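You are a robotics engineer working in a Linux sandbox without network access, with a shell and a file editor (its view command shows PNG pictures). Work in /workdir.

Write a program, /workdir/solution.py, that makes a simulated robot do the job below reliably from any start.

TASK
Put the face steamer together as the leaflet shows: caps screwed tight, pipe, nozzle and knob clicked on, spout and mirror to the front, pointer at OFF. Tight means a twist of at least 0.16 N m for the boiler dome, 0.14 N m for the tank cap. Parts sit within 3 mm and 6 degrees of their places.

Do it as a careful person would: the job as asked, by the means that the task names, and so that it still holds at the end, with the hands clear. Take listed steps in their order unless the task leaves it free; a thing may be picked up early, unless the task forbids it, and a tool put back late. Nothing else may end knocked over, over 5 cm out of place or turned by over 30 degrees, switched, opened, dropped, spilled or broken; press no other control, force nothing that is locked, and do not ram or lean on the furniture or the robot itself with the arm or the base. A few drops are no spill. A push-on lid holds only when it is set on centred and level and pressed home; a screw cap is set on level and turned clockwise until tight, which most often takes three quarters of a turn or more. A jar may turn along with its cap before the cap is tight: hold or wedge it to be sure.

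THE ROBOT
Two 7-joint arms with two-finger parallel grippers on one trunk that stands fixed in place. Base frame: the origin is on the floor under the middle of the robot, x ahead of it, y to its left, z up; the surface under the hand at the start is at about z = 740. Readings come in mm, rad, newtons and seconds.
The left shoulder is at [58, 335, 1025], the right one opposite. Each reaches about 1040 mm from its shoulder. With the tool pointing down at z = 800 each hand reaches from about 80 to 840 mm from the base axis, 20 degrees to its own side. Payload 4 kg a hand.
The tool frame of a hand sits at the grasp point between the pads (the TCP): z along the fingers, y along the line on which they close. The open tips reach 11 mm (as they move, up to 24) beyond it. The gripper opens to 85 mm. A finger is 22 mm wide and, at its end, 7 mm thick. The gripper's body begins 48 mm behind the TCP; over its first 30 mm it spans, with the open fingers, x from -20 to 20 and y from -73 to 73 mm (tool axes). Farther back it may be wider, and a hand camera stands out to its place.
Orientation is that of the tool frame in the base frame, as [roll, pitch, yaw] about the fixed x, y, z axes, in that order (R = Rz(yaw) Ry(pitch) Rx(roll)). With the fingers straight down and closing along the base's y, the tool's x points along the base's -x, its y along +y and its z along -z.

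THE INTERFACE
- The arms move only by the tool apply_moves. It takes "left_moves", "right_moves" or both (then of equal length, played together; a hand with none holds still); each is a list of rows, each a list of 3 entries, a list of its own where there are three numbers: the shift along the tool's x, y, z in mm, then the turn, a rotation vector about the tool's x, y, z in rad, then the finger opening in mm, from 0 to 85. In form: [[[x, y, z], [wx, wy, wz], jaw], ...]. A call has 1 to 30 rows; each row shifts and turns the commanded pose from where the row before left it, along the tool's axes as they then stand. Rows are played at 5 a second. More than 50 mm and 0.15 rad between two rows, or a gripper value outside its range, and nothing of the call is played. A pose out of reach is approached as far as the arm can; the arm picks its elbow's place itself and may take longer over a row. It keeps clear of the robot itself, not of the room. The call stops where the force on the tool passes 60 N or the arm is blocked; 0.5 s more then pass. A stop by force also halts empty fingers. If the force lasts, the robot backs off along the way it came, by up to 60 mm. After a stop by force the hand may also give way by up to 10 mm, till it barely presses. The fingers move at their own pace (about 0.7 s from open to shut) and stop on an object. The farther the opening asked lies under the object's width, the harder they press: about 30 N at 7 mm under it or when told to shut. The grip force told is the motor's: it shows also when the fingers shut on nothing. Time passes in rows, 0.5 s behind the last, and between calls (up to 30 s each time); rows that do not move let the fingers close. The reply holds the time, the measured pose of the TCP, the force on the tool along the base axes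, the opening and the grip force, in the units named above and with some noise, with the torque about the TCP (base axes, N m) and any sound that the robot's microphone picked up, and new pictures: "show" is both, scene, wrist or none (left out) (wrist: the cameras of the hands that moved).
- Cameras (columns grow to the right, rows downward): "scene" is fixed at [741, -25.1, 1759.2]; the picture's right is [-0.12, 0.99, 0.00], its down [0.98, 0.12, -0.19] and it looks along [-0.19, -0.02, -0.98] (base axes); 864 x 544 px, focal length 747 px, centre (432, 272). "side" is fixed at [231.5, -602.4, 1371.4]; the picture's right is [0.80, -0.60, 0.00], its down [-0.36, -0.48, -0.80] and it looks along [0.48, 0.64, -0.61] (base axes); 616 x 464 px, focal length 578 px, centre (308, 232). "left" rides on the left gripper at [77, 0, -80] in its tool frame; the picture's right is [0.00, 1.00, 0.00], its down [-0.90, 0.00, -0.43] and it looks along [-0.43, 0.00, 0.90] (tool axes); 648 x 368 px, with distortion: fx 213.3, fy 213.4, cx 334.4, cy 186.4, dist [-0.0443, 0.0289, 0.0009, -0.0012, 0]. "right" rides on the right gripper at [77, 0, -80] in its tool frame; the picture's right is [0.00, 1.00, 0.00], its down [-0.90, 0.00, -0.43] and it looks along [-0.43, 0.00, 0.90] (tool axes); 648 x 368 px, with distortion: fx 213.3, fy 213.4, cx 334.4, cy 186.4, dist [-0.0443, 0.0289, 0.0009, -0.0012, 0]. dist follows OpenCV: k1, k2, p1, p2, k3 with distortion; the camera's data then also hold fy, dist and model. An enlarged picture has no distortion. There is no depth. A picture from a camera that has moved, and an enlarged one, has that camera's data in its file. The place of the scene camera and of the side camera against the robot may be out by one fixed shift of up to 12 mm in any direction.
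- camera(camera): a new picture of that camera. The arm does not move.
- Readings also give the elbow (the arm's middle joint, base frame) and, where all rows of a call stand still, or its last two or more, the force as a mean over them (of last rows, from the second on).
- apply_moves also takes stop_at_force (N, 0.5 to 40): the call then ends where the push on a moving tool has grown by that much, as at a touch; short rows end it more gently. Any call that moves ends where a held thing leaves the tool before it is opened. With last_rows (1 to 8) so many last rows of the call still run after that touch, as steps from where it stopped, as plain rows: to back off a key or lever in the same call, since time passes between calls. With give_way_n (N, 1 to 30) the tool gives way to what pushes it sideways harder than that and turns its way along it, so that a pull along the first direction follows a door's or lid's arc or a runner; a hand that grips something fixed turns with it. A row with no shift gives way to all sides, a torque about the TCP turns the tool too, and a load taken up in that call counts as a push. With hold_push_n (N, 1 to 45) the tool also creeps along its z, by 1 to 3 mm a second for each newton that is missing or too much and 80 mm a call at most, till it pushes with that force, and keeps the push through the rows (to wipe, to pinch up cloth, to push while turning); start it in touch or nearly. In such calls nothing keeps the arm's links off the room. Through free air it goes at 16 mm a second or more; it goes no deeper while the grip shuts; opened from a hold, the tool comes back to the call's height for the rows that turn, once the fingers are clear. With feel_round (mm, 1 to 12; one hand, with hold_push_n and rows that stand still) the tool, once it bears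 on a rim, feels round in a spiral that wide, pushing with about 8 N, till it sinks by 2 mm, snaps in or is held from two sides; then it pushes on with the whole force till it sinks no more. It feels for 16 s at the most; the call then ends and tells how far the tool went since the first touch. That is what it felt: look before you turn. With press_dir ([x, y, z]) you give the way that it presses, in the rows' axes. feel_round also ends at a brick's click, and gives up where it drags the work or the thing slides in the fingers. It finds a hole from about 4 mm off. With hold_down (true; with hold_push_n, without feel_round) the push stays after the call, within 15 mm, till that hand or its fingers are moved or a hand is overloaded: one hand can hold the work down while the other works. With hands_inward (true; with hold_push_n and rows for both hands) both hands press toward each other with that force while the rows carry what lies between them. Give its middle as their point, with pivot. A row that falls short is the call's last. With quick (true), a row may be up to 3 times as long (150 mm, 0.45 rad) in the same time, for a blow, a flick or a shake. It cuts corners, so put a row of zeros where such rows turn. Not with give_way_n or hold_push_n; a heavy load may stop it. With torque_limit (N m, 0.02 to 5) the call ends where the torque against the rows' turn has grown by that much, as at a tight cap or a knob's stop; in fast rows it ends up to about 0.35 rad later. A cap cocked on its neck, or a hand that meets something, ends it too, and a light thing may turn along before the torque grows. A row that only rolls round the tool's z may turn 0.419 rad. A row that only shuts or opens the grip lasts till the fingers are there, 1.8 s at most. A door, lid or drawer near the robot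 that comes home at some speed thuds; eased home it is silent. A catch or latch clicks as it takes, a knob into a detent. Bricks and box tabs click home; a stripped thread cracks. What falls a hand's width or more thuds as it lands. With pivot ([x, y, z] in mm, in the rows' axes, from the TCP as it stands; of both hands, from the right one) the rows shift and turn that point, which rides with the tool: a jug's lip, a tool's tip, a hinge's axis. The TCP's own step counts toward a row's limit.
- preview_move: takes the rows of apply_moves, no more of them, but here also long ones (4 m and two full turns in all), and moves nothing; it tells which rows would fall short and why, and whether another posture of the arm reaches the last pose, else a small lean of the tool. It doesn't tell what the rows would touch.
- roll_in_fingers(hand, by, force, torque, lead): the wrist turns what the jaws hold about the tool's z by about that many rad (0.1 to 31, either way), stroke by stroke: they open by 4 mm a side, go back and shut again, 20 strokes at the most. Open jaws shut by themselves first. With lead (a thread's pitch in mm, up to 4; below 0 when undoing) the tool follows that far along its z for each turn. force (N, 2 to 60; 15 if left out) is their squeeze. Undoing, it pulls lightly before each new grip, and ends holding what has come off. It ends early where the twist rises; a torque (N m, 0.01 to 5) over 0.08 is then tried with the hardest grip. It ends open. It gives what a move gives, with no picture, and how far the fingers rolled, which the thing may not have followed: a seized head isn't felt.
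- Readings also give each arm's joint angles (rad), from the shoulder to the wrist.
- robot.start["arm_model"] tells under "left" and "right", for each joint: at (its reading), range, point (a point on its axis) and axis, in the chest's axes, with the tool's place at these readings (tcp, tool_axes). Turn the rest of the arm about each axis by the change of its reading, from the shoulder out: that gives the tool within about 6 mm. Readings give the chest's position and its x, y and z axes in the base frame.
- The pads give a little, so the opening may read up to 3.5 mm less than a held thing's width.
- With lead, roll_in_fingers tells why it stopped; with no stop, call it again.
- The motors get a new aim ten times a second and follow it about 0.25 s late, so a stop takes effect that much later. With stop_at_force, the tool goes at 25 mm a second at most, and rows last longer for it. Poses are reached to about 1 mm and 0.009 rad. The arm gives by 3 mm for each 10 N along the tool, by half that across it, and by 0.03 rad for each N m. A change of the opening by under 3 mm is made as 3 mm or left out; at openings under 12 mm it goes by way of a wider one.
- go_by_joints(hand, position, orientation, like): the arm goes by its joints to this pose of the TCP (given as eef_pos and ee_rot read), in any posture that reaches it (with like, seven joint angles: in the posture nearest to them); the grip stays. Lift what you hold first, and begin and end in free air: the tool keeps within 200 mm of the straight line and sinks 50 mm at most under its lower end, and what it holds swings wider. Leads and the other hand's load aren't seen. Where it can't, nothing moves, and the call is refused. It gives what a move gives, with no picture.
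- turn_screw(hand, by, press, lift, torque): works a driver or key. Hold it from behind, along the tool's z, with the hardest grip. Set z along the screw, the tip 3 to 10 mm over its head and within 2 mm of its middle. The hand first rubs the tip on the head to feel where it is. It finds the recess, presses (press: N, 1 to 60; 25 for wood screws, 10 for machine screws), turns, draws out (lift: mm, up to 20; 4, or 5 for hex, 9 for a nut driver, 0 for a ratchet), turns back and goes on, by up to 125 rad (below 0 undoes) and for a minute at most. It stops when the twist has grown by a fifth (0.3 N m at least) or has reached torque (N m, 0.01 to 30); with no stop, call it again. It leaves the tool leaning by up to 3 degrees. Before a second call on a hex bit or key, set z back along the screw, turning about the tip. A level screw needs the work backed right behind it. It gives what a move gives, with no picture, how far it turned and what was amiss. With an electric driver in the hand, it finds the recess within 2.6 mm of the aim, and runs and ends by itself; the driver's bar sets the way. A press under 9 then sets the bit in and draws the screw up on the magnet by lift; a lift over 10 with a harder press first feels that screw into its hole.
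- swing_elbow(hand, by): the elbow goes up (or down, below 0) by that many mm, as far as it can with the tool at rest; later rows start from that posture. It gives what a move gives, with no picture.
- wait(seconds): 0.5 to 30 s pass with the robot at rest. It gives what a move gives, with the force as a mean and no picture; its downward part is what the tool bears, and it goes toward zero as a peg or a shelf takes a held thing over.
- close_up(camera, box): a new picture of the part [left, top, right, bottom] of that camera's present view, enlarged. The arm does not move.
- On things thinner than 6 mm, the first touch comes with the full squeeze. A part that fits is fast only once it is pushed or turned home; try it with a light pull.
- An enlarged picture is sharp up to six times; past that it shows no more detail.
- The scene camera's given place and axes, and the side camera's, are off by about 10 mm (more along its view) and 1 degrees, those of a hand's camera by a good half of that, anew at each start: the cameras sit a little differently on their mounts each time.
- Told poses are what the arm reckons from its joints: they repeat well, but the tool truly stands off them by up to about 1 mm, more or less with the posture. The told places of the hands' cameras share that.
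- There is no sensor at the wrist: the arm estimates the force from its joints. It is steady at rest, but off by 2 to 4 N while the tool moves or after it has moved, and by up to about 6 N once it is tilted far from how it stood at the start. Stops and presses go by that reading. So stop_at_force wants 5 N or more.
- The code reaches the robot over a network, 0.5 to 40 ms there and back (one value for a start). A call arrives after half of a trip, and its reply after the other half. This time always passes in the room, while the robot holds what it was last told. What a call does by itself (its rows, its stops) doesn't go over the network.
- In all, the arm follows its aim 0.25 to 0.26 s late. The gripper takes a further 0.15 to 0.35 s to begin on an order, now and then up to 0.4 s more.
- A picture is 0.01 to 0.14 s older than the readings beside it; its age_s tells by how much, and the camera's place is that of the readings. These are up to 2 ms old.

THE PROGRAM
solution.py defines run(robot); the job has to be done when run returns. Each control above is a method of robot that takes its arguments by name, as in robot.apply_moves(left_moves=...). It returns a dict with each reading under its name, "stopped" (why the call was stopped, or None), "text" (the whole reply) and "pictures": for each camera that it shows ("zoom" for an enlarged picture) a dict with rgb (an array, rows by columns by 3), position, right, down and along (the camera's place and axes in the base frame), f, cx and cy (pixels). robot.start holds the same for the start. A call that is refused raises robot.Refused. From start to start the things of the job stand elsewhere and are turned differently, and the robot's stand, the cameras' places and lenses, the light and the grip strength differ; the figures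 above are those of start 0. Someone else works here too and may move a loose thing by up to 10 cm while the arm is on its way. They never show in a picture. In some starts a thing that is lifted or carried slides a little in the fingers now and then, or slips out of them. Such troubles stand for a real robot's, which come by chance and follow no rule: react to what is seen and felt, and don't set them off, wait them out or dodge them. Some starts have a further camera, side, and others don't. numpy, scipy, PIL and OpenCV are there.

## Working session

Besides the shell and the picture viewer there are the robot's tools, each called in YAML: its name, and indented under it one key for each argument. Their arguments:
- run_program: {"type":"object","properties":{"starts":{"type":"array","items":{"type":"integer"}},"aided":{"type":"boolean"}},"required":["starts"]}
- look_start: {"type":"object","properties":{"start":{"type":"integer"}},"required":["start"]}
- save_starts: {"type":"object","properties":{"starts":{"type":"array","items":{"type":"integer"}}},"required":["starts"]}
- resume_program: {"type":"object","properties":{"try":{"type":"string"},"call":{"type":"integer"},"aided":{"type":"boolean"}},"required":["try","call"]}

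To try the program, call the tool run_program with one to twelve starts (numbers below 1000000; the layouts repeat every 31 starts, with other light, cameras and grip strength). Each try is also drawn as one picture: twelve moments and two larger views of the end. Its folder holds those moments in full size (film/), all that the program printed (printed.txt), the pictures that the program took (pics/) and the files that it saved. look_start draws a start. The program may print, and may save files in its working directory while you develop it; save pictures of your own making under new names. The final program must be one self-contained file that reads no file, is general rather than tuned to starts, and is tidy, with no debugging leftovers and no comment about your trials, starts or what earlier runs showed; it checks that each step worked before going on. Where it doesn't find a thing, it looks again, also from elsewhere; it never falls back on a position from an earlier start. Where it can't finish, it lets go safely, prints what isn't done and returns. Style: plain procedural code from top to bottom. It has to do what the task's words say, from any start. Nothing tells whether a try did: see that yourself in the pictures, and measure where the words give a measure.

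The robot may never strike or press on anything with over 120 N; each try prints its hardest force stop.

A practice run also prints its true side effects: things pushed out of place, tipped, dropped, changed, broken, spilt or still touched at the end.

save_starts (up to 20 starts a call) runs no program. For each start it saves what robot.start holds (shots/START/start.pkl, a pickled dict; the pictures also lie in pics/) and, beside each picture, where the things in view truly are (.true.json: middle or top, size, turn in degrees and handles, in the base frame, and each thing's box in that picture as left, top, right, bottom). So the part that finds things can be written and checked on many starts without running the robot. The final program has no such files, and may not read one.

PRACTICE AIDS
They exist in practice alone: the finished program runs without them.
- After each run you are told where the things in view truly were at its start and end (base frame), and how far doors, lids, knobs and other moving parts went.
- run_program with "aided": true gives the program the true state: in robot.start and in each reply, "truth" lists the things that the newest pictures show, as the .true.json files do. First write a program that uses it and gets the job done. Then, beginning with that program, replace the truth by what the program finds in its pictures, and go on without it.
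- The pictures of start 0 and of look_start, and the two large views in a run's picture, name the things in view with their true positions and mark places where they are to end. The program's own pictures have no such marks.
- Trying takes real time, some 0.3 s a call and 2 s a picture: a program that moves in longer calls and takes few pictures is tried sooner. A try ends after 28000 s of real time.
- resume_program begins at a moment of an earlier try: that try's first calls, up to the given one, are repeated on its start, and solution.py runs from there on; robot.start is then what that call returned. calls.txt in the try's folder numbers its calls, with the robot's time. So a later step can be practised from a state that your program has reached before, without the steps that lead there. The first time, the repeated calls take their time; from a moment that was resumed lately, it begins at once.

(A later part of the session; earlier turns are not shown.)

run_program:
  starts: [77,73,65,70,63,66,78,76,71,72,74,75]
  aided: true

```text
start 77: the program ran to its end; ended at 680 s after 378 calls; force stops 0; side effects: none; picture: runs/017_start77/film.png
truly, at the start (base frame, mm): steamer housing middle [690.0, -52.0, 772.0], turned -92.0 degrees; boiler cup middle [567.0, 150.0, 772.0], turned -90.0 degrees; sealing ring middle [762.0, 275.0, 755.0], turned -90.0 degrees; herb basket middle [762.0, 150.0, 759.0], turned -90.0 degrees; cucumber chunk middle [717.0, 210.0, 764.0], turned -90.0 degrees; water tank middle [576.0, -377.0, 790.0], turned -87.0 degrees; filter cartridge middle [669.0, -252.0, 779.0], turned -87.0 degrees; battery pack middle [676.0, -372.0, 772.0], turned -87.0 degrees; scent vial middle [623.0, -315.0, 768.0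], turned -87.0 degrees; stem mirror middle [773.0, -372.0, 821.0], turned -87.0 degrees; boiler dome middle [572.0, 275.0, 783.0], turned -90.0 degrees; steam pipe middle [662.0, 145.0, 771.0], turned -90.0 degrees; nozzle head middle [669.0, 281.0, 769.0], turned -125.0 degrees; tank cap middle [569.0, -257.0, 758.0], turned -87.0 degrees; timer knob middle [764.0, -242.0, 753.0], turned -37.0 degrees; blue tank tray middle [668.0, -312.0, 752.0], turned -87.0 degrees
truly, at the end (base frame, mm): steamer housing middle [690.0, -52.0, 772.0], turned -93.0 degrees; boiler cup middle [707.0, -1.0, 794.0], turned -104.0 degrees; sealing ring middle [707.0, -1.0, 808.0], turned -94.0 degrees; herb basket middle [707.0, -2.0, 817.0], turned -102.0 degrees; cucumber chunk middle [706.0, -1.0, 826.0], turned -103.0 degrees; water tank middle [709.0, -108.0, 818.0], turned -4.0 degrees; filter cartridge middle [709.0, -108.0, 839.0], turned -71.0 degrees; battery pack middle [640.0, -110.0, 794.0], turned 86.0 degrees; scent vial middle [644.0, -49.0, 796.0], turned -50.0 degrees; stem mirror middle [749.0, -57.0, 849.0], turned -93.0 degrees; boiler dome middle [708.0, -1.0, 833.0], turned 170.0 degrees; steam pipe middle [708.0, -1.0, 884.0], turned -104.0 degrees; nozzle head middle [698.0, 0.0, 922.0], turned -93.0 degrees; tank cap middle [709.0, -108.0, 866.0], turned 118.0 degrees; timer knob middle [643.0, 9.0, 801.0], turned -94.0 degrees; blue tank tray middle [668.0, -315.0, 752.0], turned -88.0 degrees
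  held 0.64 [ 0.06 -0.28 -0.03 -0.2  -0.43 -0.1 ]
[366 660]   held 0.63 [ 0.19 -0.26 -0.23 -0.17 -0.33 -0.09]
[366 660]        chose 0.64 w 57.60 true-est [ 0.8 -0.8 -0.3] tilt 1/1 yaw 0
[366 660]   housing 0.63 [-0.91  0.11  0.01 -0.    0.    0.1 ]
[368 662]   held 0.65 [ 0.1  -0.14 -0.02  0.07 -0.04  0.01]
[368 662]   held 0.64 [ 0.22 -0.14 -0.2   0.1   0.06 -0.01]
[368 662]        chose 0.65 w 57.60 true-est [ 0.7 -0.5  0. ] tilt 0/0 yaw 0
[368 662]   housing 0.56 [-0.34 -0.02 -0.09 -0.    0.    0.05]
[369 663]   aim [ 0.12 -0.88 24.4  -0.27 -0.25 -0.05]
[371 667]   down [ 0.04  0.78  0.14  0.43 -0.09 -0.11] [-0.1, 0.3, 3.5]
[377 673]   housing 0.51 [ 0.05 -0.09  0.08 -0.01  0.   -0.01]
[377 673]   check 0.31/0.32 [-0.07  0.8   0.13  0.48 -0.01  0.19] [ 0.04  1.06  0.14  0.58 -0.06  0.21] true-est [ 0.5 -0.5 -0. ] tilt 0/0 yaw 0
The mirror is in place.
[378 680] end real 1157 cpu 47

start 73: the program ran to its end; ended at 727 s after 410 calls; force stops 0; side effects: none; picture: runs/017_start73/film.png
truly, at the start (base frame, mm): steamer housing middle [693.0, 13.0, 772.0], turned -90.0 degrees; boiler cup middle [564.0, 208.0, 772.0], turned -93.0 degrees; sealing ring middle [765.0, 322.0, 755.0], turned -93.0 degrees; herb basket middle [759.0, 198.0, 759.0], turned -93.0 degrees; cucumber chunk middle [717.0, 260.0, 764.0], turned -93.0 degrees; water tank middle [562.0, -311.0, 790.0], turned -98.0 degrees; filter cartridge middle [678.0, -206.0, 779.0], turned -98.0 degrees; battery pack middle [661.0, -325.0, 772.0], turned -98.0 degrees; scent vial middle [620.0, -258.0, 768.0], turned -98.0 degrees; stem mirror middle [757.0, -343.0, 821.0], turned -98.0 degrees; boiler dome middle [575.0, 332.0, 783.0], turned -93.0 degrees; steam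 pipe middle [659.0, 198.0, 771.0], turned -93.0 degrees; nozzle head middle [672.0, 333.0, 769.0], turned -128.0 degrees; tank cap middle [579.0, -192.0, 758.0], turned -98.0 degrees; timer knob middle [772.0, -214.0, 753.0], turned -48.0 degrees; blue boiler tray middle [667.0, 262.0, 746.0], turned -93.0 degrees
truly, at the end (base frame, mm): steamer housing middle [693.0, 14.0, 772.0], turned -92.0 degrees; boiler cup middle [710.0, 66.0, 794.0], turned -104.0 degrees; sealing ring middle [710.0, 66.0, 808.0], turned -112.0 degrees; herb basket middle [709.0, 65.0, 817.0], turned -104.0 degrees; cucumber chunk middle [710.0, 65.0, 826.0], turned -114.0 degrees; water tank middle [714.0, -42.0, 818.0], turned -3.0 degrees; filter cartridge middle [713.0, -43.0, 839.0], turned -81.0 degrees; battery pack middle [646.0, -44.0, 794.0], turned -92.0 degrees; scent vial middle [647.0, 15.0, 796.0], turned -69.0 degrees; stem mirror middle [753.0, 10.0, 849.0], turned -92.0 degrees; boiler dome middle [709.0, 65.0, 832.0], turned 56.0 degrees; steam pipe middle [709.0, 65.0, 882.0], turned -104.0 degrees; nozzle head middle [700.0, 66.0, 921.0], turned -91.0 degrees; tank cap middle [714.0, -42.0, 866.0], turned 120.0 degrees; timer knob middle [645.0, 73.0, 801.0], turned -94.0 degrees; blue tank tray middle [664.0, -267.0, 752.0], turned -98.0 degrees
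 708]   held 0.57 [ 0.22  0.32  0.06 -0.26 -0.15 -0.02]
[398 708]   held 0.58 [ 0.14  0.33  0.21 -0.3  -0.23 -0.02]
[398 708]        chose 0.58 w 57.60 true-est [1.7 0.7 0.7] tilt 1/0 yaw 1
[398 708]   housing 0.58 [ 0.83 -1.34 -0.04 -0.01  0.    0.03]
[400 710]   held 0.59 [-0.02  0.05 -0.05 -0.1  -0.06  0.03]
[400 710]   held 0.59 [ 0.14  0.05 -0.33 -0.05  0.07  0.01]
[400 710]        chose 0.59 w 57.60 true-est [0.8 0.3 0.7] tilt 1/0 yaw 1
[400 710]   housing 0.53 [ 0.05  0.1  -0.13 -0.01  0.   -0.03]
[401 711]   aim [ 0.07 -0.65 24.54 -0.16 -0.17  0.51]
[403 714]   down [ 0.4  -0.42 -0.36 -0.16 -0.17 -0.12] [0.0, 0.3, 2.8]
[409 721]   housing 0.46 [-0.07 -0.31 -0.06 -0.02 -0.01 -0.04]
[409 721]   check 0.30/0.30 [ 0.09  0.44 -0.35  0.31 -0.12 -0.28] [ 0.4   0.63 -0.44  0.4  -0.27 -0.28] true-est [ 1.1  0.7 -0.1] tilt 0/0 yaw -1
The mirror is in place.
[410 727] end real 1263 cpu 48

start 65: the program ran to its end; ended at 778 s after 451 calls; force stops 0; side effects: none; picture: runs/017_start65/film.png
truly, at the start (base frame, mm): steamer housing middle [680.0, 0.0, 772.0], turned -76.0 degrees; boiler cup middle [562.0, 215.0, 772.0], turned -89.0 degrees; sealing ring middle [754.0, 345.0, 755.0], turned -89.0 degrees; herb basket middle [757.0, 220.0, 759.0], turned -89.0 degrees; cucumber chunk middle [710.0, 279.0, 764.0], turned -89.0 degrees; water tank middle [555.0, -328.0, 790.0], turned -97.0 degrees; filter cartridge middle [670.0, -222.0, 779.0], turned -97.0 degrees; battery pack middle [655.0, -341.0, 772.0], turned -97.0 degrees; scent vial middle [613.0, -275.0, 768.0], turned -97.0 degrees; stem mirror middle [750.0, -358.0, 821.0], turned -97.0 degrees; boiler dome middle [564.0, 340.0, 783.0], turned -89.0 degrees; steam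 pipe middle [657.0, 213.0, 771.0], turned -89.0 degrees; nozzle head middle [661.0, 348.0, 769.0], turned -124.0 degrees; tank cap middle [571.0, -209.0, 758.0], turned -97.0 degrees; timer knob middle [765.0, -229.0, 753.0], turned -47.0 degrees; blue tank tray middle [657.0, -280.0, 752.0], turned -97.0 degrees
truly, at the end (base frame, mm): steamer housing middle [679.0, 1.0, 772.0], turned -79.0 degrees; boiler cup middle [683.0, 54.0, 794.0], turned -96.0 degrees; sealing ring middle [683.0, 54.0, 808.0], turned -118.0 degrees; herb basket middle [684.0, 54.0, 817.0], turned -97.0 degrees; cucumber chunk middle [683.0, 54.0, 826.0], turned -107.0 degrees; water tank middle [711.0, -49.0, 818.0], turned 10.0 degrees; filter cartridge middle [711.0, -49.0, 839.0], turned -87.0 degrees; battery pack middle [646.0, -67.0, 794.0], turned -79.0 degrees; scent vial middle [634.0, -8.0, 796.0], turned -46.0 degrees; stem mirror middle [739.0, 11.0, 849.0], turned -78.0 degrees; boiler dome middle [683.0, 55.0, 832.0], turned 52.0 degrees; steam pipe middle [683.0, 55.0, 882.0], turned -97.0 degrees; nozzle head middle [674.0, 52.0, 921.0], turned -79.0 degrees; tank cap middle [711.0, -49.0, 866.0], turned 113.0 degrees; timer knob middle [618.0, 48.0, 801.0], turned -78.0 degrees; blue tank tray middle [657.0, -282.0, 752.0], turned -98.0 degrees
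8]   held 0.60 [ 0.22  0.47  0.06 -0.58 -0.03 -0.08]
[439 758]   held 0.62 [ 0.14  0.5   0.2  -0.65 -0.14 -0.06]
[439 758]        chose 0.62 w 57.70 true-est [ 0.3 -0.   0.6] tilt 1/1 yaw 1
[439 758]   housing 0.66 [ 0.63 -0.48  0.04 -0.01  0.   -0.06]
[441 760]   held 0.63 [-0.13  0.01 -0.05  0.02 -0.15  0.08]
[441 760]   held 0.61 [ 0.01  0.01 -0.31  0.12  0.06  0.13]
[441 760]        chose 0.63 w 57.70 true-est [-0.6 -0.   0.4] tilt 0/0 yaw 0
[441 760]   housing 0.64 [ 0.09  0.09 -0.09 -0.    0.   -0.01]
[442 762]   aim [ 0.01  0.21 25.31 -0.12  0.23 -0.16]
[444 765]   down [ 0.05  1.33  0.13  0.49  0.01 -0.09] [-0.3, 1.6, 4.8]
[450 772]   housing 0.50 [ 0.08  0.03  0.08 -0.01  0.   -0.11]
[450 772]   check 0.30/0.31 [-0.04  0.79 -0.05 -0.62 -0.04  0.44] [ 0.15  1.03 -0.03 -0.53 -0.11  0.48] true-est [0.7 0.9 0.3] tilt 1/0 yaw 1
The mirror is in place.
[451 778] end real 1438 cpu 51

start 70: the program ran to its end; ended at 701 s after 394 calls; force stops 0; side effects: none; picture: runs/017_start70/film.png
truly, at the start (base frame, mm): steamer housing middle [673.0, 54.0, 772.0], turned -95.0 degrees; boiler cup middle [576.0, 255.0, 772.0], turned -92.0 degrees; sealing ring middle [775.0, 374.0, 755.0], turned -92.0 degrees; herb basket middle [771.0, 249.0, 759.0], turned -92.0 degrees; cucumber chunk middle [728.0, 310.0, 764.0], turned -92.0 degrees; water tank middle [579.0, -296.0, 790.0], turned -83.0 degrees; filter cartridge middle [664.0, -165.0, 779.0], turned -83.0 degrees; battery pack middle [678.0, -284.0, 772.0], turned -83.0 degrees; scent vial middle [621.0, -230.0, 768.0], turned -83.0 degrees; stem mirror middle [775.0, -278.0, 821.0], turned -83.0 degrees; boiler dome middle [585.0, 379.0, 783.0], turned -92.0 degrees; steam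 pipe middle [671.0, 247.0, 771.0], turned -92.0 degrees; nozzle head middle [682.0, 382.0, 769.0], turned -127.0 degrees; tank cap middle [565.0, -177.0, 758.0], turned -83.0 degrees; timer knob middle [758.0, -149.0, 753.0], turned -33.0 degrees; blue boiler tray middle [678.0, 312.0, 746.0], turned -92.0 degrees
truly, at the end (base frame, mm): steamer housing middle [672.0, 55.0, 772.0], turned -95.0 degrees; boiler cup middle [692.0, 105.0, 794.0], turned -98.0 degrees; sealing ring middle [691.0, 106.0, 808.0], turned -127.0 degrees; herb basket middle [692.0, 105.0, 817.0], turned -107.0 degrees; cucumber chunk middle [693.0, 104.0, 826.0], turned -107.0 degrees; water tank middle [689.0, -2.0, 818.0], turned -7.0 degrees; filter cartridge middle [688.0, -1.0, 839.0], turned -81.0 degrees; battery pack middle [621.0, 0.0, 794.0], turned -95.0 degrees; scent vial middle [627.0, 60.0, 796.0], turned -59.0 degrees; stem mirror middle [732.0, 48.0, 849.0], turned -95.0 degrees; boiler dome middle [692.0, 106.0, 832.0], turned 82.0 degrees; steam pipe middle [692.0, 106.0, 882.0], turned -107.0 degrees; nozzle head middle [682.0, 107.0, 921.0], turned -96.0 degrees; tank cap middle [689.0, -2.0, 866.0], turned 110.0 degrees; timer knob middle [628.0, 118.0, 801.0], turned -95.0 degrees; blue boiler tray middle [678.0, 312.0, 746.0], turned -92.0 degrees
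  held 0.57 [ 0.73 -0.53  0.06 -0.46 -0.04 -0.23]
[382 681]   held 0.57 [ 0.84 -0.53 -0.11 -0.45  0.01 -0.24]
[382 681]        chose 0.57 w 57.60 true-est [-0.  -0.7  0.1] tilt 1/0 yaw 0
[382 681]   housing 0.60 [-0.13  0.5   0.17 -0.01  0.01  0.01]
[384 683]   held 0.59 [ 0.4   0.12  0.06  0.01  0.01 -0.05]
[384 683]   held 0.59 [ 0.38  0.13  0.12 -0.02 -0.02 -0.05]
[384 683]        chose 0.59 w 57.60 true-est [ 0.7 -1.   0.1] tilt 1/0 yaw 1
[384 683]   housing 0.58 [ 0.07 -0.09  0.1  -0.01  0.    0.07]
[385 684]   aim [-0.73  0.49 24.49 -0.06  0.29  0.26]
[387 688]   down [ 0.14  0.22 -0.43  0.25 -0.12  0.1 ] [0.3, -0.8, 3.7]
[393 694]   housing 0.62 [-0.09 -0.02 -0.   -0.02  0.   -0.09]
[393 694]   check 0.30/0.31 [-0.07  0.82 -0.2   0.53  0.01  0.56] [ 0.16  1.14 -0.33  0.68 -0.11  0.59] true-est [ 0.5 -0.2 -0.1] tilt 0/0 yaw 0
The mirror is in place.
[394 701] end real 1220 cpu 48

start 63: the program ran to its end; ended at 724 s after 379 calls; force stops 0; side effects: none; picture: runs/017_start63/film.png
truly, at the start (base frame, mm): steamer housing middle [644.0, 99.0, 772.0], turned -103.0 degrees; boiler cup middle [524.0, 302.0, 772.0], turned -92.0 degrees; sealing ring middle [722.0, 422.0, 755.0], turned -92.0 degrees; herb basket middle [719.0, 297.0, 759.0], turned -92.0 degrees; cucumber chunk middle [676.0, 358.0, 764.0], turned -92.0 degrees; water tank middle [519.0, -233.0, 790.0], turned -91.0 degrees; filter cartridge middle [621.0, -115.0, 779.0], turned -91.0 degrees; battery pack middle [619.0, -235.0, 772.0], turned -91.0 degrees; scent vial middle [570.0, -174.0, 768.0], turned -91.0 degrees; stem mirror middle [716.0, -241.0, 821.0], turned -91.0 degrees; boiler dome middle [532.0, 427.0, 783.0], turned -92.0 degrees; steam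 pipe middle [619.0, 295.0, 771.0], turned -92.0 degrees; nozzle head middle [629.0, 430.0, 769.0], turned -127.0 degrees; tank cap middle [521.0, -113.0, 758.0], turned -91.0 degrees; timer knob middle [716.0, -111.0, 753.0], turned -41.0 degrees; blue tank tray middle [615.0, -175.0, 752.0], turned -91.0 degrees
truly, at the end (base frame, mm): steamer housing middle [647.0, 103.0, 772.0], turned -111.0 degrees; boiler cup middle [679.0, 147.0, 794.0], turned -114.0 degrees; sealing ring middle [679.0, 147.0, 808.0], turned -121.0 degrees; herb basket middle [678.0, 146.0, 817.0], turned -113.0 degrees; cucumber chunk middle [678.0, 148.0, 826.0], turned -111.0 degrees; water tank middle [648.0, 44.0, 818.0], turned -22.0 degrees; filter cartridge middle [647.0, 44.0, 839.0], turned -94.0 degrees; battery pack middle [583.0, 64.0, 794.0], turned -111.0 degrees; scent vial middle [605.0, 120.0, 796.0], turned -72.0 degrees; stem mirror middle [704.0, 79.0, 849.0], turned -111.0 degrees; boiler dome middle [680.0, 146.0, 832.0], turned 82.0 degrees; steam pipe middle [680.0, 146.0, 882.0], turned -103.0 degrees; nozzle head middle [671.0, 150.0, 920.0], turned -112.0 degrees; tank cap middle [648.0, 44.0, 866.0], turned 127.0 degrees; timer knob middle [622.0, 176.0, 801.0], turned -112.0 degrees; towel middle [622.0, -488.0, 761.0], its own corners [[533.0, -456.0, 743.0], [656.0, -531.0, 743.0], [767.0, -508.0, 743.0], [540.0, -420.0, 743.0]], 26% lying open
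  held 0.62 [ 0.46  0.29  0.18  0.29  0.49 -0.17]
[367 704]   held 0.63 [ 0.3   0.31  0.38  0.31  0.33 -0.19]
[367 704]        chose 0.63 w 57.70 true-est [ 0.7 -0.2 -0.1] tilt 1/1 yaw 0
[367 704]   housing 0.63 [-1.66  0.55  0.05 -0.01 -0.    0.02]
[369 706]   held 0.64 [-0.16 -0.08 -0.1   0.05 -0.29 -0.04]
[369 706]   held 0.64 [ 0.02 -0.09 -0.29 -0.   -0.12 -0.07]
[369 706]        chose 0.64 w 57.70 true-est [ 0.4 -0.2 -0.3] tilt 1/0 yaw 0
[369 706]   housing 0.62 [-0.24  0.16 -0.13 -0.01 -0.    0.01]
[370 708]   aim [ 0.63 -0.06 24.73 -0.09 -0.09 -0.05]
[372 711]   down [ 0.24 -0.16 -0.27  0.03 -0.09 -0.05] [-1.7, 0.9, 3.1]
[378 718]   housing 0.61 [ 0.01 -0.1   0.18 -0.02 -0.01 -0.02]
[378 718]   check 0.53/0.56 [ 0.22 -0.69 -0.31 -1.23 -0.3   0.66] [ 0.7  -1.23 -0.53 -1.51 -0.55  0.63] true-est [ 1.6 -1.2 -0.3] tilt 1/0 yaw 0
The mirror is in place.
[379 724] end real 1293 cpu 62

start 66: the program ran to its end; ended at 675 s after 363 calls; force stops 0; side effects: none; picture: runs/017_start66/film.png
truly, at the start (base frame, mm): steamer housing middle [645.0, -48.0, 772.0], turned -81.0 degrees; boiler cup middle [568.0, 150.0, 772.0], turned -91.0 degrees; sealing ring middle [765.0, 272.0, 755.0], turned -91.0 degrees; herb basket middle [763.0, 147.0, 759.0], turned -91.0 degrees; cucumber chunk middle [719.0, 208.0, 764.0], turned -91.0 degrees; water tank middle [568.0, -387.0, 790.0], turned -92.0 degrees; filter cartridge middle [672.0, -270.0, 779.0], turned -92.0 degrees; battery pack middle [668.0, -389.0, 772.0], turned -92.0 degrees; scent vial middle [620.0, -328.0, 768.0], turned -92.0 degrees; stem mirror middle [765.0, -397.0, 821.0], turned -92.0 degrees; boiler dome middle [575.0, 275.0, 783.0], turned -91.0 degrees; steam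 pipe middle [663.0, 144.0, 771.0], turned -91.0 degrees; nozzle head middle [672.0, 279.0, 769.0], turned -126.0 degrees; tank cap middle [572.0, -267.0, 758.0], turned -92.0 degrees; timer knob middle [767.0, -267.0, 753.0], turned -42.0 degrees; blue boiler tray middle [669.0, 208.0, 746.0], turned -91.0 degrees
truly, at the end (base frame, mm): steamer housing middle [644.0, -47.0, 772.0], turned -89.0 degrees; boiler cup middle [658.0, 5.0, 794.0], turned -109.0 degrees; sealing ring middle [657.0, 6.0, 808.0], turned -135.0 degrees; herb basket middle [657.0, 5.0, 817.0], turned -119.0 degrees; cucumber chunk middle [658.0, 5.0, 826.0], turned -120.0 degrees; water tank middle [667.0, -102.0, 818.0], turned -90.0 degrees; filter cartridge middle [668.0, -101.0, 839.0], turned -90.0 degrees; battery pack middle [599.0, -107.0, 794.0], turned 91.0 degrees; scent vial middle [598.0, -47.0, 796.0], turned -51.0 degrees; stem mirror middle [705.0, -48.0, 849.0], turned -89.0 degrees; boiler dome middle [658.0, 5.0, 832.0], turned 70.0 degrees; steam pipe middle [658.0, 5.0, 882.0], turned -100.0 degrees; nozzle head middle [648.0, 5.0, 921.0], turned -89.0 degrees; tank cap middle [667.0, -102.0, 866.0], turned 39.0 degrees; timer knob middle [593.0, 10.0, 801.0], turned -89.0 degrees; blue tank tray middle [665.0, -332.0, 752.0], turned -92.0 degrees
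1 656]   held 0.58 [ 0.02  0.09  0.03 -0.31 -0.05 -0.07]
[351 656]   held 0.59 [-0.09  0.1   0.23 -0.36 -0.15 -0.08]
[351 656]        chose 0.59 w 57.50 true-est [1.  0.6 0.2] tilt 1/0 yaw 0
[351 656]   housing 0.54 [ 0.73 -1.91  0.06 -0.01  0.    0.06]
[353 658]   held 0.58 [-0.11  0.01 -0.04 -0.11 -0.13 -0.08]
[353 658]   held 0.58 [-0.01  0.01 -0.24 -0.07 -0.04 -0.08]
[353 658]        chose 0.58 w 57.50 true-est [ 1.3  0.5 -0.2] tilt 1/0 yaw 0
[353 658]   housing 0.50 [-0.14 -0.28 -0.26 -0.01  0.    0.03]
[354 659]   aim [-0.53 -0.33 25.62 -0.12  0.17  0.02]
[356 662]   down [-0.73 -0.26 -0.18 -0.17  0.18  0.02] [1.6, 0.4, 3.0]
[362 668]   housing 0.49 [ 0.   -0.4  -0.23 -0.02 -0.01 -0.09]
[362 668]   check 0.26/0.27 [-0.06  0.9  -0.07 -0.51 -0.3   0.1 ] [ 0.21  1.22 -0.1  -0.38 -0.43  0.11] true-est [2.3 0.5 0.3] tilt 1/0 yaw 0
The mirror is in place.
[363 675] end real 1150 cpu 47

start 78: the program ran to its end; ended at 741 s after 397 calls; force stops 0; side effects: none; picture: runs/017_start78/film.png
truly, at the start (base frame, mm): steamer housing middle [647.0, -60.0, 772.0], turned -88.0 degrees; boiler cup middle [567.0, 150.0, 772.0], turned -90.0 degrees; sealing ring middle [762.0, 275.0, 755.0], turned -90.0 degrees; herb basket middle [762.0, 150.0, 759.0], turned -90.0 degrees; cucumber chunk middle [717.0, 210.0, 764.0], turned -90.0 degrees; water tank middle [551.0, -385.0, 790.0], turned -93.0 degrees; filter cartridge middle [658.0, -271.0, 779.0], turned -93.0 degrees; battery pack middle [650.0, -391.0, 772.0], turned -93.0 degrees; scent vial middle [604.0, -328.0, 768.0], turned -93.0 degrees; stem mirror middle [747.0, -401.0, 821.0], turned -93.0 degrees; boiler dome middle [572.0, 275.0, 783.0], turned -90.0 degrees; steam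 pipe middle [662.0, 145.0, 771.0], turned -90.0 degrees; nozzle head middle [669.0, 281.0, 769.0], turned -125.0 degrees; tank cap middle [558.0, -265.0, 758.0], turned -93.0 degrees; timer knob middle [753.0, -272.0, 753.0], turned -43.0 degrees; blue boiler tray middle [667.0, 210.0, 746.0], turned -90.0 degrees
truly, at the end (base frame, mm): steamer housing middle [656.0, -53.0, 772.0], turned -99.0 degrees; boiler cup middle [678.0, -4.0, 794.0], turned -99.0 degrees; sealing ring middle [678.0, -4.0, 808.0], turned -123.0 degrees; herb basket middle [678.0, -4.0, 817.0], turned -107.0 degrees; cucumber chunk middle [677.0, -5.0, 826.0], turned -118.0 degrees; water tank middle [669.0, -110.0, 818.0], turned -9.0 degrees; filter cartridge middle [669.0, -109.0, 839.0], turned -93.0 degrees; battery pack middle [601.0, -105.0, 794.0], turned -99.0 degrees; scent vial middle [611.0, -45.0, 796.0], turned -62.0 degrees; stem mirror middle [717.0, -64.0, 849.0], turned -99.0 degrees; boiler dome middle [679.0, -4.0, 832.0], turned 41.0 degrees; steam pipe middle [679.0, -4.0, 882.0], turned -109.0 degrees; nozzle head middle [670.0, -2.0, 921.0], turned -99.0 degrees; tank cap middle [669.0, -110.0, 866.0], turned 67.0 degrees; timer knob middle [615.0, 13.0, 801.0], turned -99.0 degrees; blue tank tray middle [649.0, -331.0, 752.0], turned -93.0 degrees
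  held 0.68 [-0.02 -0.63  0.15  0.68  0.51 -0.13]
[385 722]   held 0.70 [-0.3  -0.64  0.39  0.81  0.22 -0.13]
[385 722]        chose 0.70 w 56.90 true-est [ 1.2 -0.1  0.2] tilt 0/1 yaw -0
[385 722]   housing 0.42 [-0.51 -0.71  0.47 -0.   -0.   -0.03]
[387 724]   held 0.69 [ 0.1  -0.12  0.07 -0.13  0.13 -0.03]
[387 724]   held 0.69 [ 0.03 -0.12  0.13 -0.27  0.06 -0.02]
[387 724]        chose 0.69 w 56.90 true-est [0.8 0.6 0. ] tilt 0/0 yaw -0
[387 724]   housing 0.56 [ 0.13 -0.06  0.45 -0.   -0.    0.06]
[388 725]   aim [ 0.5  -0.41 25.18 -0.08 -0.12 -0.  ]
[390 728]   down [-0.14  0.36 -0.42  0.09  0.05  0.02] [-0.2, 0.1, 1.9]
[396 735]   housing 0.55 [-0.01 -0.11 -0.03 -0.01  0.    0.03]
[396 735]   check 0.56/0.59 [ 0.11 -0.75 -0.22 -1.51 -0.12  0.11] [ 0.31 -1.17 -0.35 -1.74 -0.23  0.05] true-est [ 2.5  0.5 -0.5] tilt 2/0 yaw -0
The mirror is in place.
[397 741] end real 1350 cpu 63

start 76: the program ran to its end; ended at 731 s after 430 calls; force stops 0; side effects: none; picture: runs/017_start76/film.png
truly, at the start (base frame, mm): steamer housing middle [658.0, 17.0, 772.0], turned -89.0 degrees; boiler cup middle [567.0, 200.0, 772.0], turned -90.0 degrees; sealing ring middle [762.0, 325.0, 755.0], turned -90.0 degrees; herb basket middle [762.0, 200.0, 759.0], turned -90.0 degrees; cucumber chunk middle [717.0, 260.0, 764.0], turned -90.0 degrees; water tank middle [536.0, -316.0, 790.0], turned -101.0 degrees; filter cartridge middle [657.0, -218.0, 779.0], turned -101.0 degrees; battery pack middle [634.0, -336.0, 772.0], turned -101.0 degrees; scent vial middle [596.0, -267.0, 768.0], turned -101.0 degrees; stem mirror middle [728.0, -359.0, 821.0], turned -101.0 degrees; boiler dome middle [572.0, 325.0, 783.0], turned -90.0 degrees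; steam pipe middle [662.0, 195.0, 771.0], turned -90.0 degrees; nozzle head middle [669.0, 331.0, 769.0], turned -125.0 degrees; tank cap middle [559.0, -198.0, 758.0], turned -101.0 degrees; timer knob middle [751.0, -231.0, 753.0], turned -51.0 degrees; blue tank tray middle [640.0, -276.0, 752.0], turned -101.0 degrees
truly, at the end (base frame, mm): steamer housing middle [657.0, 17.0, 772.0], turned -88.0 degrees; boiler cup middle [671.0, 69.0, 794.0], turned -98.0 degrees; sealing ring middle [670.0, 69.0, 808.0], turned -128.0 degrees; herb basket middle [671.0, 69.0, 817.0], turned -97.0 degrees; cucumber chunk middle [672.0, 70.0, 826.0], turned -108.0 degrees; water tank middle [681.0, -37.0, 818.0], turned -89.0 degrees; filter cartridge middle [681.0, -36.0, 839.0], turned -81.0 degrees; battery pack middle [613.0, -44.0, 794.0], turned -88.0 degrees; scent vial middle [612.0, 16.0, 796.0], turned -60.0 degrees; stem mirror middle [719.0, 17.0, 849.0], turned -87.0 degrees; boiler dome middle [671.0, 69.0, 832.0], turned 92.0 degrees; steam pipe middle [671.0, 69.0, 882.0], turned -99.0 degrees; nozzle head middle [662.0, 69.0, 921.0], turned -89.0 degrees; tank cap middle [681.0, -37.0, 866.0], turned 109.0 degrees; timer knob middle [606.0, 74.0, 801.0], turned -88.0 degrees; blue tank tray middle [640.0, -280.0, 752.0], turned -102.0 degrees
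 711]   held 0.68 [ 0.26  0.35  0.   -0.04 -0.34 -0.13]
[418 711]   held 0.68 [ 0.55  0.34 -0.33  0.01 -0.18 -0.11]
[418 711]        chose 0.68 w 57.60 true-est [0.1 0.6 0.3] tilt 1/0 yaw 1
[418 711]   housing 0.56 [ 0.58 -1.29  0.16  0.    0.01 -0.05]
[420 713]   held 0.69 [ 0.03 -0.06  0.01 -0.08  0.05  0.06]
[420 713]   held 0.70 [ 0.03 -0.06  0.01 -0.08  0.04  0.09]
[420 713]        chose 0.70 w 57.60 true-est [0.5 0.2 0.1] tilt 1/0 yaw 0
[420 713]   housing 0.56 [-0.03  0.01  0.05 -0.    0.01  0.  ]
[421 715]   aim [-0.37 -0.09 24.9  -0.05  0.14  0.18]
[423 718]   down [ 0.02  0.51 -0.21 -0.05  0.03 -0.12] [-1.2, 2.7, 4.7]
[429 725]   housing 0.48 [-0.28 -0.14  0.21 -0.    0.   -0.15]
[429 725]   check 0.30/0.30 [-0.1   0.36 -0.35 -1.24 -0.1   1.05] [-0.12  0.43 -0.4  -1.21 -0.09  1.06] true-est [ 1.6  0.2 -0.1] tilt 2/0 yaw 1
The mirror is in place.
[430 731] end real 1275 cpu 49

start 71: the program ran to its end; ended at 656 s after 365 calls; force stops 0; side effects: none; picture: runs/017_start71/film.png
truly, at the start (base frame, mm): steamer housing middle [641.0, -6.0, 772.0], turned -83.0 degrees; boiler cup middle [567.0, 200.0, 772.0], turned -90.0 degrees; sealing ring middle [762.0, 325.0, 755.0], turned -90.0 degrees; herb basket middle [762.0, 200.0, 759.0], turned -90.0 degrees; cucumber chunk middle [717.0, 260.0, 764.0], turned -90.0 degrees; water tank middle [565.0, -336.0, 790.0], turned -91.0 degrees; filter cartridge middle [668.0, -219.0, 779.0], turned -91.0 degrees; battery pack middle [665.0, -339.0, 772.0], turned -91.0 degrees; scent vial middle [616.0, -277.0, 768.0], turned -91.0 degrees; stem mirror middle [762.0, -346.0, 821.0], turned -91.0 degrees; boiler dome middle [572.0, 325.0, 783.0], turned -90.0 degrees; steam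 pipe middle [662.0, 195.0, 771.0], turned -90.0 degrees; nozzle head middle [669.0, 331.0, 769.0], turned -125.0 degrees; tank cap middle [568.0, -216.0, 758.0], turned -91.0 degrees; timer knob middle [763.0, -216.0, 753.0], turned -41.0 degrees; blue boiler tray middle [667.0, 260.0, 746.0], turned -90.0 degrees
truly, at the end (base frame, mm): steamer housing middle [641.0, -4.0, 772.0], turned -86.0 degrees; boiler cup middle [652.0, 48.0, 794.0], turned -105.0 degrees; sealing ring middle [652.0, 49.0, 808.0], turned -134.0 degrees; herb basket middle [653.0, 48.0, 817.0], turned -104.0 degrees; cucumber chunk middle [653.0, 48.0, 826.0], turned -115.0 degrees; water tank middle [667.0, -58.0, 818.0], turned 3.0 degrees; filter cartridge middle [666.0, -56.0, 839.0], turned -78.0 degrees; battery pack middle [600.0, -67.0, 794.0], turned -85.0 degrees; scent vial middle [596.0, -8.0, 796.0], turned -47.0 degrees; stem mirror middle [698.0, -2.0, 849.0], turned -86.0 degrees; boiler dome middle [652.0, 49.0, 832.0], turned 85.0 degrees; steam pipe middle [652.0, 49.0, 882.0], turned -105.0 degrees; nozzle head middle [642.0, 48.0, 920.0], turned -86.0 degrees; tank cap middle [667.0, -58.0, 866.0], turned 72.0 degrees; timer knob middle [587.0, 50.0, 801.0], turned -86.0 degrees; blue tank tray middle [661.0, -279.0, 752.0], turned -92.0 degrees
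 -0.01  0.   -0.09]
[350 634]   aim [ 0.79 -0.8  24.82 -0.29 -0.22  0.11]
[352 636]    ! stopped in row 5 (right hand): the force on the tool changed by as much as was asked
[352 636]   down [-0.22  1.   19.13  0.12 -0.06  0.13] [-1.7, -0.8, -0.9]
[355 638]   held 0.65 [ 0.25 -0.09  0.1   0.01  0.56 -0.06]
[355 638]   held 0.65 [ 0.22 -0.09  0.14 -0.09  0.52 -0.06]
[355 638]        chose 0.65 w 56.80 true-est [ 1.6 -0.9 -0.3] tilt 0/0 yaw 0
[355 638]   housing 0.60 [ 0.07  0.11  0.08 -0.01  0.   -0.01]
[356 640]   aim [ 0.45  0.33 25.38  0.12  0.06 -0.31]
[358 643]   down [-0.13 -0.62 -0.42 -0.17  0.12  0.21] [-1.2, -0.8, 3.7]
[364 650]   housing 0.58 [-0.29 -0.04 -0.05 -0.01  0.01 -0.06]
[364 650]   check 0.56/0.57 [ 0.24 -0.73 -0.22  2.3  -0.28  0.06] [ 0.46 -0.9  -0.18  2.24 -0.37  0.04] true-est [-2.2 -1.2 -0.3] tilt 3/0 yaw -1
The mirror is in place.
[365 656] end real 1187 cpu 49

start 72: the program ran to its end; ended at 1183 s after 444 calls; force stops 0; side effects: none; picture: runs/017_start72/film.png
truly, at the start (base frame, mm): steamer housing middle [646.0, 48.0, 772.0], turned -100.0 degrees; boiler cup middle [519.0, 263.0, 772.0], turned -83.0 degrees; sealing ring middle [698.0, 410.0, 755.0], turned -83.0 degrees; herb basket middle [712.0, 286.0, 759.0], turned -83.0 degrees; cucumber chunk middle [661.0, 340.0, 764.0], turned -83.0 degrees; water tank middle [499.0, -282.0, 790.0], turned -95.0 degrees; filter cartridge middle [610.0, -172.0, 779.0], turned -95.0 degrees; battery pack middle [599.0, -291.0, 772.0], turned -95.0 degrees; scent vial middle [555.0, -227.0, 768.0], turned -95.0 degrees; stem mirror middle [695.0, -305.0, 821.0], turned -95.0 degrees; boiler dome middle [509.0, 387.0, 783.0], turned -83.0 degrees; steam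 pipe middle [614.0, 269.0, 771.0], turned -83.0 degrees; nozzle head middle [605.0, 404.0, 769.0], turned -118.0 degrees; tank cap middle [510.0, -163.0, 758.0], turned -95.0 degrees; timer knob middle [705.0, -175.0, 753.0], turned -45.0 degrees; blue boiler tray middle [611.0, 334.0, 746.0], turned -83.0 degrees
truly, at the end (base frame, mm): steamer housing middle [646.0, 48.0, 772.0], turned -100.0 degrees; boiler cup middle [670.0, 96.0, 794.0], turned -93.0 degrees; sealing ring middle [901.0, 367.0, 745.0], turned 86.0 degrees; herb basket middle [712.0, 286.0, 759.0], turned -83.0 degrees; cucumber chunk middle [661.0, 340.0, 764.0], turned -83.0 degrees; water tank middle [659.0, -10.0, 818.0], turned -10.0 degrees; filter cartridge middle [659.0, -10.0, 839.0], turned -85.0 degrees; battery pack middle [599.0, -291.0, 772.0], turned -95.0 degrees; scent vial middle [555.0, -227.0, 768.0], turned -95.0 degrees; stem mirror middle [695.0, -305.0, 821.0], turned -95.0 degrees; boiler dome middle [509.0, 387.0, 783.0], turned -83.0 degrees; steam pipe middle [614.0, 269.0, 771.0], turned -83.0 degrees; nozzle head middle [605.0, 405.0, 769.0], turned -118.0 degrees; tank cap middle [510.0, -163.0, 758.0], turned -95.0 degrees; timer knob middle [705.0, -175.0, 753.0], turned -45.0 degrees; blue boiler tray middle [611.0, 334.0, 746.0], turned -83.0 degrees
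[ 340. -524.  760.] 0.28
[427 1133]   spot [884. 328. 760.] 0.19
[427 1133]   spot [348. 396. 760.] 0.19
[429 1140]    miss [ 0.4  -0.82 -1.36 -0.03 -0.29  0.04] [-0.288, 1.265, -1.513, 0.588, 1.354, 1.787, 2.608]
[434 1148]   pin down ring 0.35/0 0.20/180 0.20/1 0.09/90 0.35/0 0.20/180 0.37/0 0.07/77 0.09/89 0.04/83 0.03/41 0.04/69 0.20/180
[434 1148] inspect ring [896. 372. 740.] score 0.37 [901.23 366.63 739.49] true-est [-0.2  0.4  1.5] tilt 0/0 yaw 0
[434 1148] plan ring left cost 26.3 w 51.0 lean -65 tilt 0->0 tool 65/-0->65/0 wind 74->24 bend 65->85 staged 
[438 1171]   hover 0.42 [-0.28 -0.24  0.02 -0.   -0.    0.  ] true-est [0.  0.5 1.5] tilt 0/0 yaw 0
[441 1175]   grip 44.80 1.50 [ 1.29 -0.45 -1.07  0.38  0.41 -0.01]
Stopped: the ring could not be fitted. Not fitted: ring, basket, cucumber, dome, cap, knob, vial, battery, pipe, nozzle, mirror
[444 1184] end real 2114 cpu 350

start 74: the program ran to its end; ended at 687 s after 372 calls; force stops 0; side effects: none; picture: runs/017_start74/film.png
truly, at the start (base frame, mm): steamer housing middle [642.0, -53.0, 772.0], turned -99.0 degrees; boiler cup middle [512.0, 162.0, 772.0], turned -91.0 degrees; sealing ring middle [709.0, 284.0, 755.0], turned -91.0 degrees; herb basket middle [707.0, 159.0, 759.0], turned -91.0 degrees; cucumber chunk middle [663.0, 219.0, 764.0], turned -91.0 degrees; water tank middle [520.0, -379.0, 790.0], turned -95.0 degrees; filter cartridge middle [630.0, -268.0, 779.0], turned -95.0 degrees; battery pack middle [619.0, -388.0, 772.0], turned -95.0 degrees; scent vial middle [575.0, -323.0, 768.0], turned -95.0 degrees; stem mirror middle [715.0, -402.0, 821.0], turned -95.0 degrees; boiler dome middle [519.0, 287.0, 783.0], turned -91.0 degrees; steam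 pipe middle [607.0, 155.0, 771.0], turned -91.0 degrees; nozzle head middle [616.0, 291.0, 769.0], turned -126.0 degrees; tank cap middle [531.0, -259.0, 758.0], turned -95.0 degrees; timer knob middle [725.0, -272.0, 753.0], turned -45.0 degrees; blue boiler tray middle [613.0, 220.0, 746.0], turned -91.0 degrees
truly, at the end (base frame, mm): steamer housing middle [642.0, -53.0, 772.0], turned -100.0 degrees; boiler cup middle [665.0, -4.0, 794.0], turned -111.0 degrees; sealing ring middle [665.0, -4.0, 808.0], turned -103.0 degrees; herb basket middle [666.0, -4.0, 817.0], turned -101.0 degrees; cucumber chunk middle [666.0, -3.0, 826.0], turned -111.0 degrees; water tank middle [654.0, -111.0, 818.0], turned -11.0 degrees; filter cartridge middle [653.0, -111.0, 839.0], turned -76.0 degrees; battery pack middle [587.0, -104.0, 794.0], turned -100.0 degrees; scent vial middle [597.0, -45.0, 796.0], turned -65.0 degrees; stem mirror middle [698.0, -65.0, 849.0], turned -100.0 degrees; boiler dome middle [665.0, -4.0, 832.0], turned 39.0 degrees; steam pipe middle [665.0, -4.0, 882.0], turned -149.0 degrees; nozzle head middle [656.0, -3.0, 921.0], turned -100.0 degrees; tank cap middle [654.0, -111.0, 866.0], turned 74.0 degrees; timer knob middle [602.0, 13.0, 801.0], turned -98.0 degrees; blue tank tray middle [620.0, -328.0, 752.0], turned -95.0 degrees
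ld 0.62 [ 0.45  0.24  0.11 -0.02  0.4  -0.09]
[360 668]   held 0.62 [ 0.44  0.23  0.14 -0.06  0.38 -0.12]
[360 668]        chose 0.62 w 56.80 true-est [ 1.7 -1.1 -0. ] tilt 1/0 yaw -0
[360 668]   housing 0.47 [-1.38  0.29  0.18 -0.01 -0.    0.02]
[362 669]   held 0.61 [-0.53  0.21 -0.21  0.04 -0.06 -0.11]
[362 669]   held 0.63 [-0.25  0.19 -0.58 -0.01  0.24 -0.15]
[362 669]        chose 0.63 w 56.80 true-est [ 1.8 -1.6  0. ] tilt 0/1 yaw -0
[362 669]   housing 0.51 [-0.25 -0.47  0.26 -0.01  0.    0.03]
[363 671]   aim [ 0.03 -0.03 24.45 -0.11 -0.25 -0.09]
[365 674]   down [-0.    0.56 -1.04  0.12  0.15 -0.09] [2.0, -0.3, -0.3]
[371 680]   housing 0.58 [ 0.15 -0.12 -0.01 -0.01  0.    0.02]
[371 680]   check 0.46/0.49 [ 0.45 -0.73 -0.25  2.33 -0.03  0.27] [ 1.25 -0.98 -0.22  2.23 -0.39  0.25] true-est [-1.6 -1.1 -0.3] tilt 3/0 yaw -0
The mirror is in place.
[372 686] end real 1190 cpu 60

start 75: the program ran to its end; ended at 950 s after 499 calls; force stops 0; side effects: none; picture: runs/017_start75/film.png
truly, at the start (base frame, mm): steamer housing middle [640.0, 5.0, 772.0], turned -92.0 degrees; boiler cup middle [525.0, 197.0, 772.0], turned -88.0 degrees; sealing ring middle [716.0, 327.0, 755.0], turned -88.0 degrees; herb basket middle [720.0, 203.0, 759.0], turned -88.0 degrees; cucumber chunk middle [673.0, 261.0, 764.0], turned -88.0 degrees; water tank middle [531.0, -306.0, 790.0], turned -93.0 degrees; filter cartridge middle [636.0, -191.0, 779.0], turned -93.0 degrees; battery pack middle [631.0, -310.0, 772.0], turned -93.0 degrees; scent vial middle [583.0, -248.0, 768.0], turned -93.0 degrees; stem mirror middle [727.0, -320.0, 821.0], turned -93.0 degrees; boiler dome middle [526.0, 322.0, 783.0], turned -88.0 degrees; steam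 pipe middle [620.0, 194.0, 771.0], turned -88.0 degrees; nozzle head middle [623.0, 330.0, 769.0], turned -123.0 degrees; tank cap middle [536.0, -186.0, 758.0], turned -93.0 degrees; timer knob middle [731.0, -190.0, 753.0], turned -43.0 degrees; blue boiler tray middle [623.0, 260.0, 746.0], turned -88.0 degrees
truly, at the end (base frame, mm): steamer housing middle [640.0, 5.0, 772.0], turned -92.0 degrees; boiler cup middle [656.0, 56.0, 794.0], turned -77.0 degrees; sealing ring middle [657.0, 56.0, 808.0], turned -109.0 degrees; herb basket middle [656.0, 56.0, 817.0], turned -100.0 degrees; cucumber chunk middle [657.0, 56.0, 826.0], turned -109.0 degrees; water tank middle [660.0, -51.0, 818.0], turned -3.0 degrees; filter cartridge middle [660.0, -51.0, 839.0], turned -88.0 degrees; battery pack middle [593.0, -54.0, 794.0], turned -92.0 degrees; scent vial middle [595.0, 6.0, 796.0], turned -64.0 degrees; stem mirror middle [702.0, 0.0, 849.0], turned -92.0 degrees; boiler dome middle [657.0, 56.0, 832.0], turned 90.0 degrees; steam pipe middle [657.0, 56.0, 882.0], turned -97.0 degrees; nozzle head middle [647.0, 56.0, 920.0], turned -92.0 degrees; tank cap middle [660.0, -51.0, 866.0], turned 44.0 degrees; timer knob middle [592.0, 64.0, 801.0], turned -96.0 degrees; blue boiler tray middle [623.0, 260.0, 746.0], turned -88.0 degrees
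eld 0.70 [-0.02 -0.53  0.05  0.46  0.33  0.04]
[487 930]   held 0.70 [-0.1  -0.53  0.12  0.48  0.24  0.06]
[487 930]        chose 0.70 w 56.80 true-est [ 0.5  1.3 -0. ] tilt 1/1 yaw -0
[487 930]   housing 0.61 [ 1.   -0.03 -0.05 -0.    0.    0.06]
[489 932]   held 0.70 [ 0.24 -0.3   0.1   0.01  0.1   0.02]
[489 932]   held 0.70 [ 0.19 -0.3   0.16  0.    0.02  0.02]
[489 932]        chose 0.70 w 56.80 true-est [ 0.6  1.2 -0. ] tilt 0/0 yaw -0
[489 932]   housing 0.59 [ 0.29  0.15  0.13 -0.01 -0.    0.07]
[490 934]   aim [ 0.05 -0.34 24.91 -0.08 -0.29  0.12]
[492 937]   down [-0.66  0.41 -0.08 -0.07  0.22  0.08] [0.0, 0.1, 2.0]
[498 943]   housing 0.56 [-0.12 -0.38  0.05 -0.02 -0.    0.02]
[498 943]   check 0.56/0.61 [ 0.27 -0.93 -0.08 -1.58 -0.01  0.15] [ 0.55 -1.42 -0.21 -1.84 -0.15  0.11] true-est [ 1.8  0.3 -0.1] tilt 2/0 yaw -0
The mirror is in place.
[499 950] end real 1671 cpu 110
```

```bash
cd /workdir; awk '/===== dome/,/===== cap/' runs/017_start77/printed.txt | cut -c1-170
```

```text
[151 254] ===== dome real 392 cpu 33
[151 254] plan dome left cost 3.6 w 60.0 lean 15 tilt 0->0 tool -15/0->-15/0 wind 85->32 bend 35->58  
[152 259]    miss [ 0.66  1.09 -0.2   0.06 -0.16 -0.16] [0.18, 0.532, -0.113, 1.768, 0.433, 0.78, 1.691]
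[155 262]   hover 0.58 [-0.07 -0.36  0.08  0.05  0.01 -0.  ] true-est [ 1.   0.7 -0.7] tilt 0/0 yaw 0
[158 269]   grip 59.60 33.80 [-0.15 -0.46 -0.22  0.32  0.06  0.21]
[160 274]    miss [-0.39 -0.52  1.2  -0.26  0.16 -0.05] [0.394, 0.988, -0.414, 0.752, 0.506, 1.244, 2.471]
[161 274]   held 0.69 [ 0.51 -0.83 -0.17  0.12  0.06  0.01]
[161 274]   held 0.72 [ 0.74 -0.8  -0.33  0.13  0.26  0.01]
[161 274]        chose 0.72 w 59.60 true-est [ 0.8  0.7 -0.5] tilt 0/1 yaw 0
[161 274]   housing 0.59 [-0.06 -0.01 -0.26 -0.01 -0.    0.11]
[163 276]   held 0.72 [-0.14  0.09  0.17 -0.05  0.02  0.  ]
[163 276]   held 0.73 [-0.23  0.08  0.24 -0.05 -0.06  0.  ]
[163 276]        chose 0.73 w 59.60 true-est [ 0.7  1.2 -0.5] tilt 0/0 yaw 0
[163 276]   housing 0.64 [ 0.02  0.09 -0.04 -0.   -0.   -0.03]
[164 277]   aim [ 0.12  0.43 58.47  0.05 -0.01  0.15]
[166 282]   down [0.2  0.37 4.57 0.12 0.07 0.12] [3.2, -1.7, 5.2]
[167 284]   stroke (-21, 56) turned 21 z 4.4 [0.47, 0.0, 0.19] [2.8, -0.4, 3.8] 59.60
[168 285]      twist 0.15 [0.38, -0.11, 0.04] [0.4, -2.2, -2.6] 
[171 294]   stroke (-21, 56) turned 98 z 4.2 [0.37, 0.06, 0.08] [2.9, -2.1, 0.6] 59.20
[172 295]      twist 0.15 [0.18, -0.12, -0.07] [1.0, -0.3, -3.3] 
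[175 304]   stroke (-21, 56) turned 175 z 2.3 [0.41, 0.04, 0.06] [2.1, -3.1, 1.7] 60.00
[176 305]      twist 0.33 [0.03, -0.03, -0.27] [1.6, 0.6, -0.1] 
[179 314]   stroke (-21, 56) turned 252 z 1.6 [0.04, -0.25, 0.13] [-1.7, -2.6, 2.9] 58.90
[180 315]      twist 0.26 [-0.07, 0.22, -0.13] [2.5, 1.6, -2.7] 
[183 323]   stroke (-21, 56) turned 329 z 1.2 [0.51, -0.1, 0.1] [2.7, -2.1, 1.1] 60.00
[184 324]      twist 0.13 [0.23, 0.22, -0.03] [2.8, -1.7, -0.7] 
[187 333]   stroke (-21, 56) turned 406 z 0.8 [0.09, 0.06, 0.1] [2.3, -4.3, 1.3] 59.60
[188 335]      twist 0.23 [-0.19, 0.03, -0.13] [2.2, 1.6, -2.9] 
[191 337]   housing 0.77 [-0.25  0.08  0.16 -0.01 -0.   -0.02]
[191 337]   check 0.57/0.56 [ 0.42  0.28  0.95  0.18 -0.    0.  ] [ 0.42  0.29  1.04  0.23 -0.06  0.  ] true-est [1.  0.1 0.8] tilt 0/0 yaw 0
The dome is in place.
[191 337] ===== cap real 535 cpu 35
```

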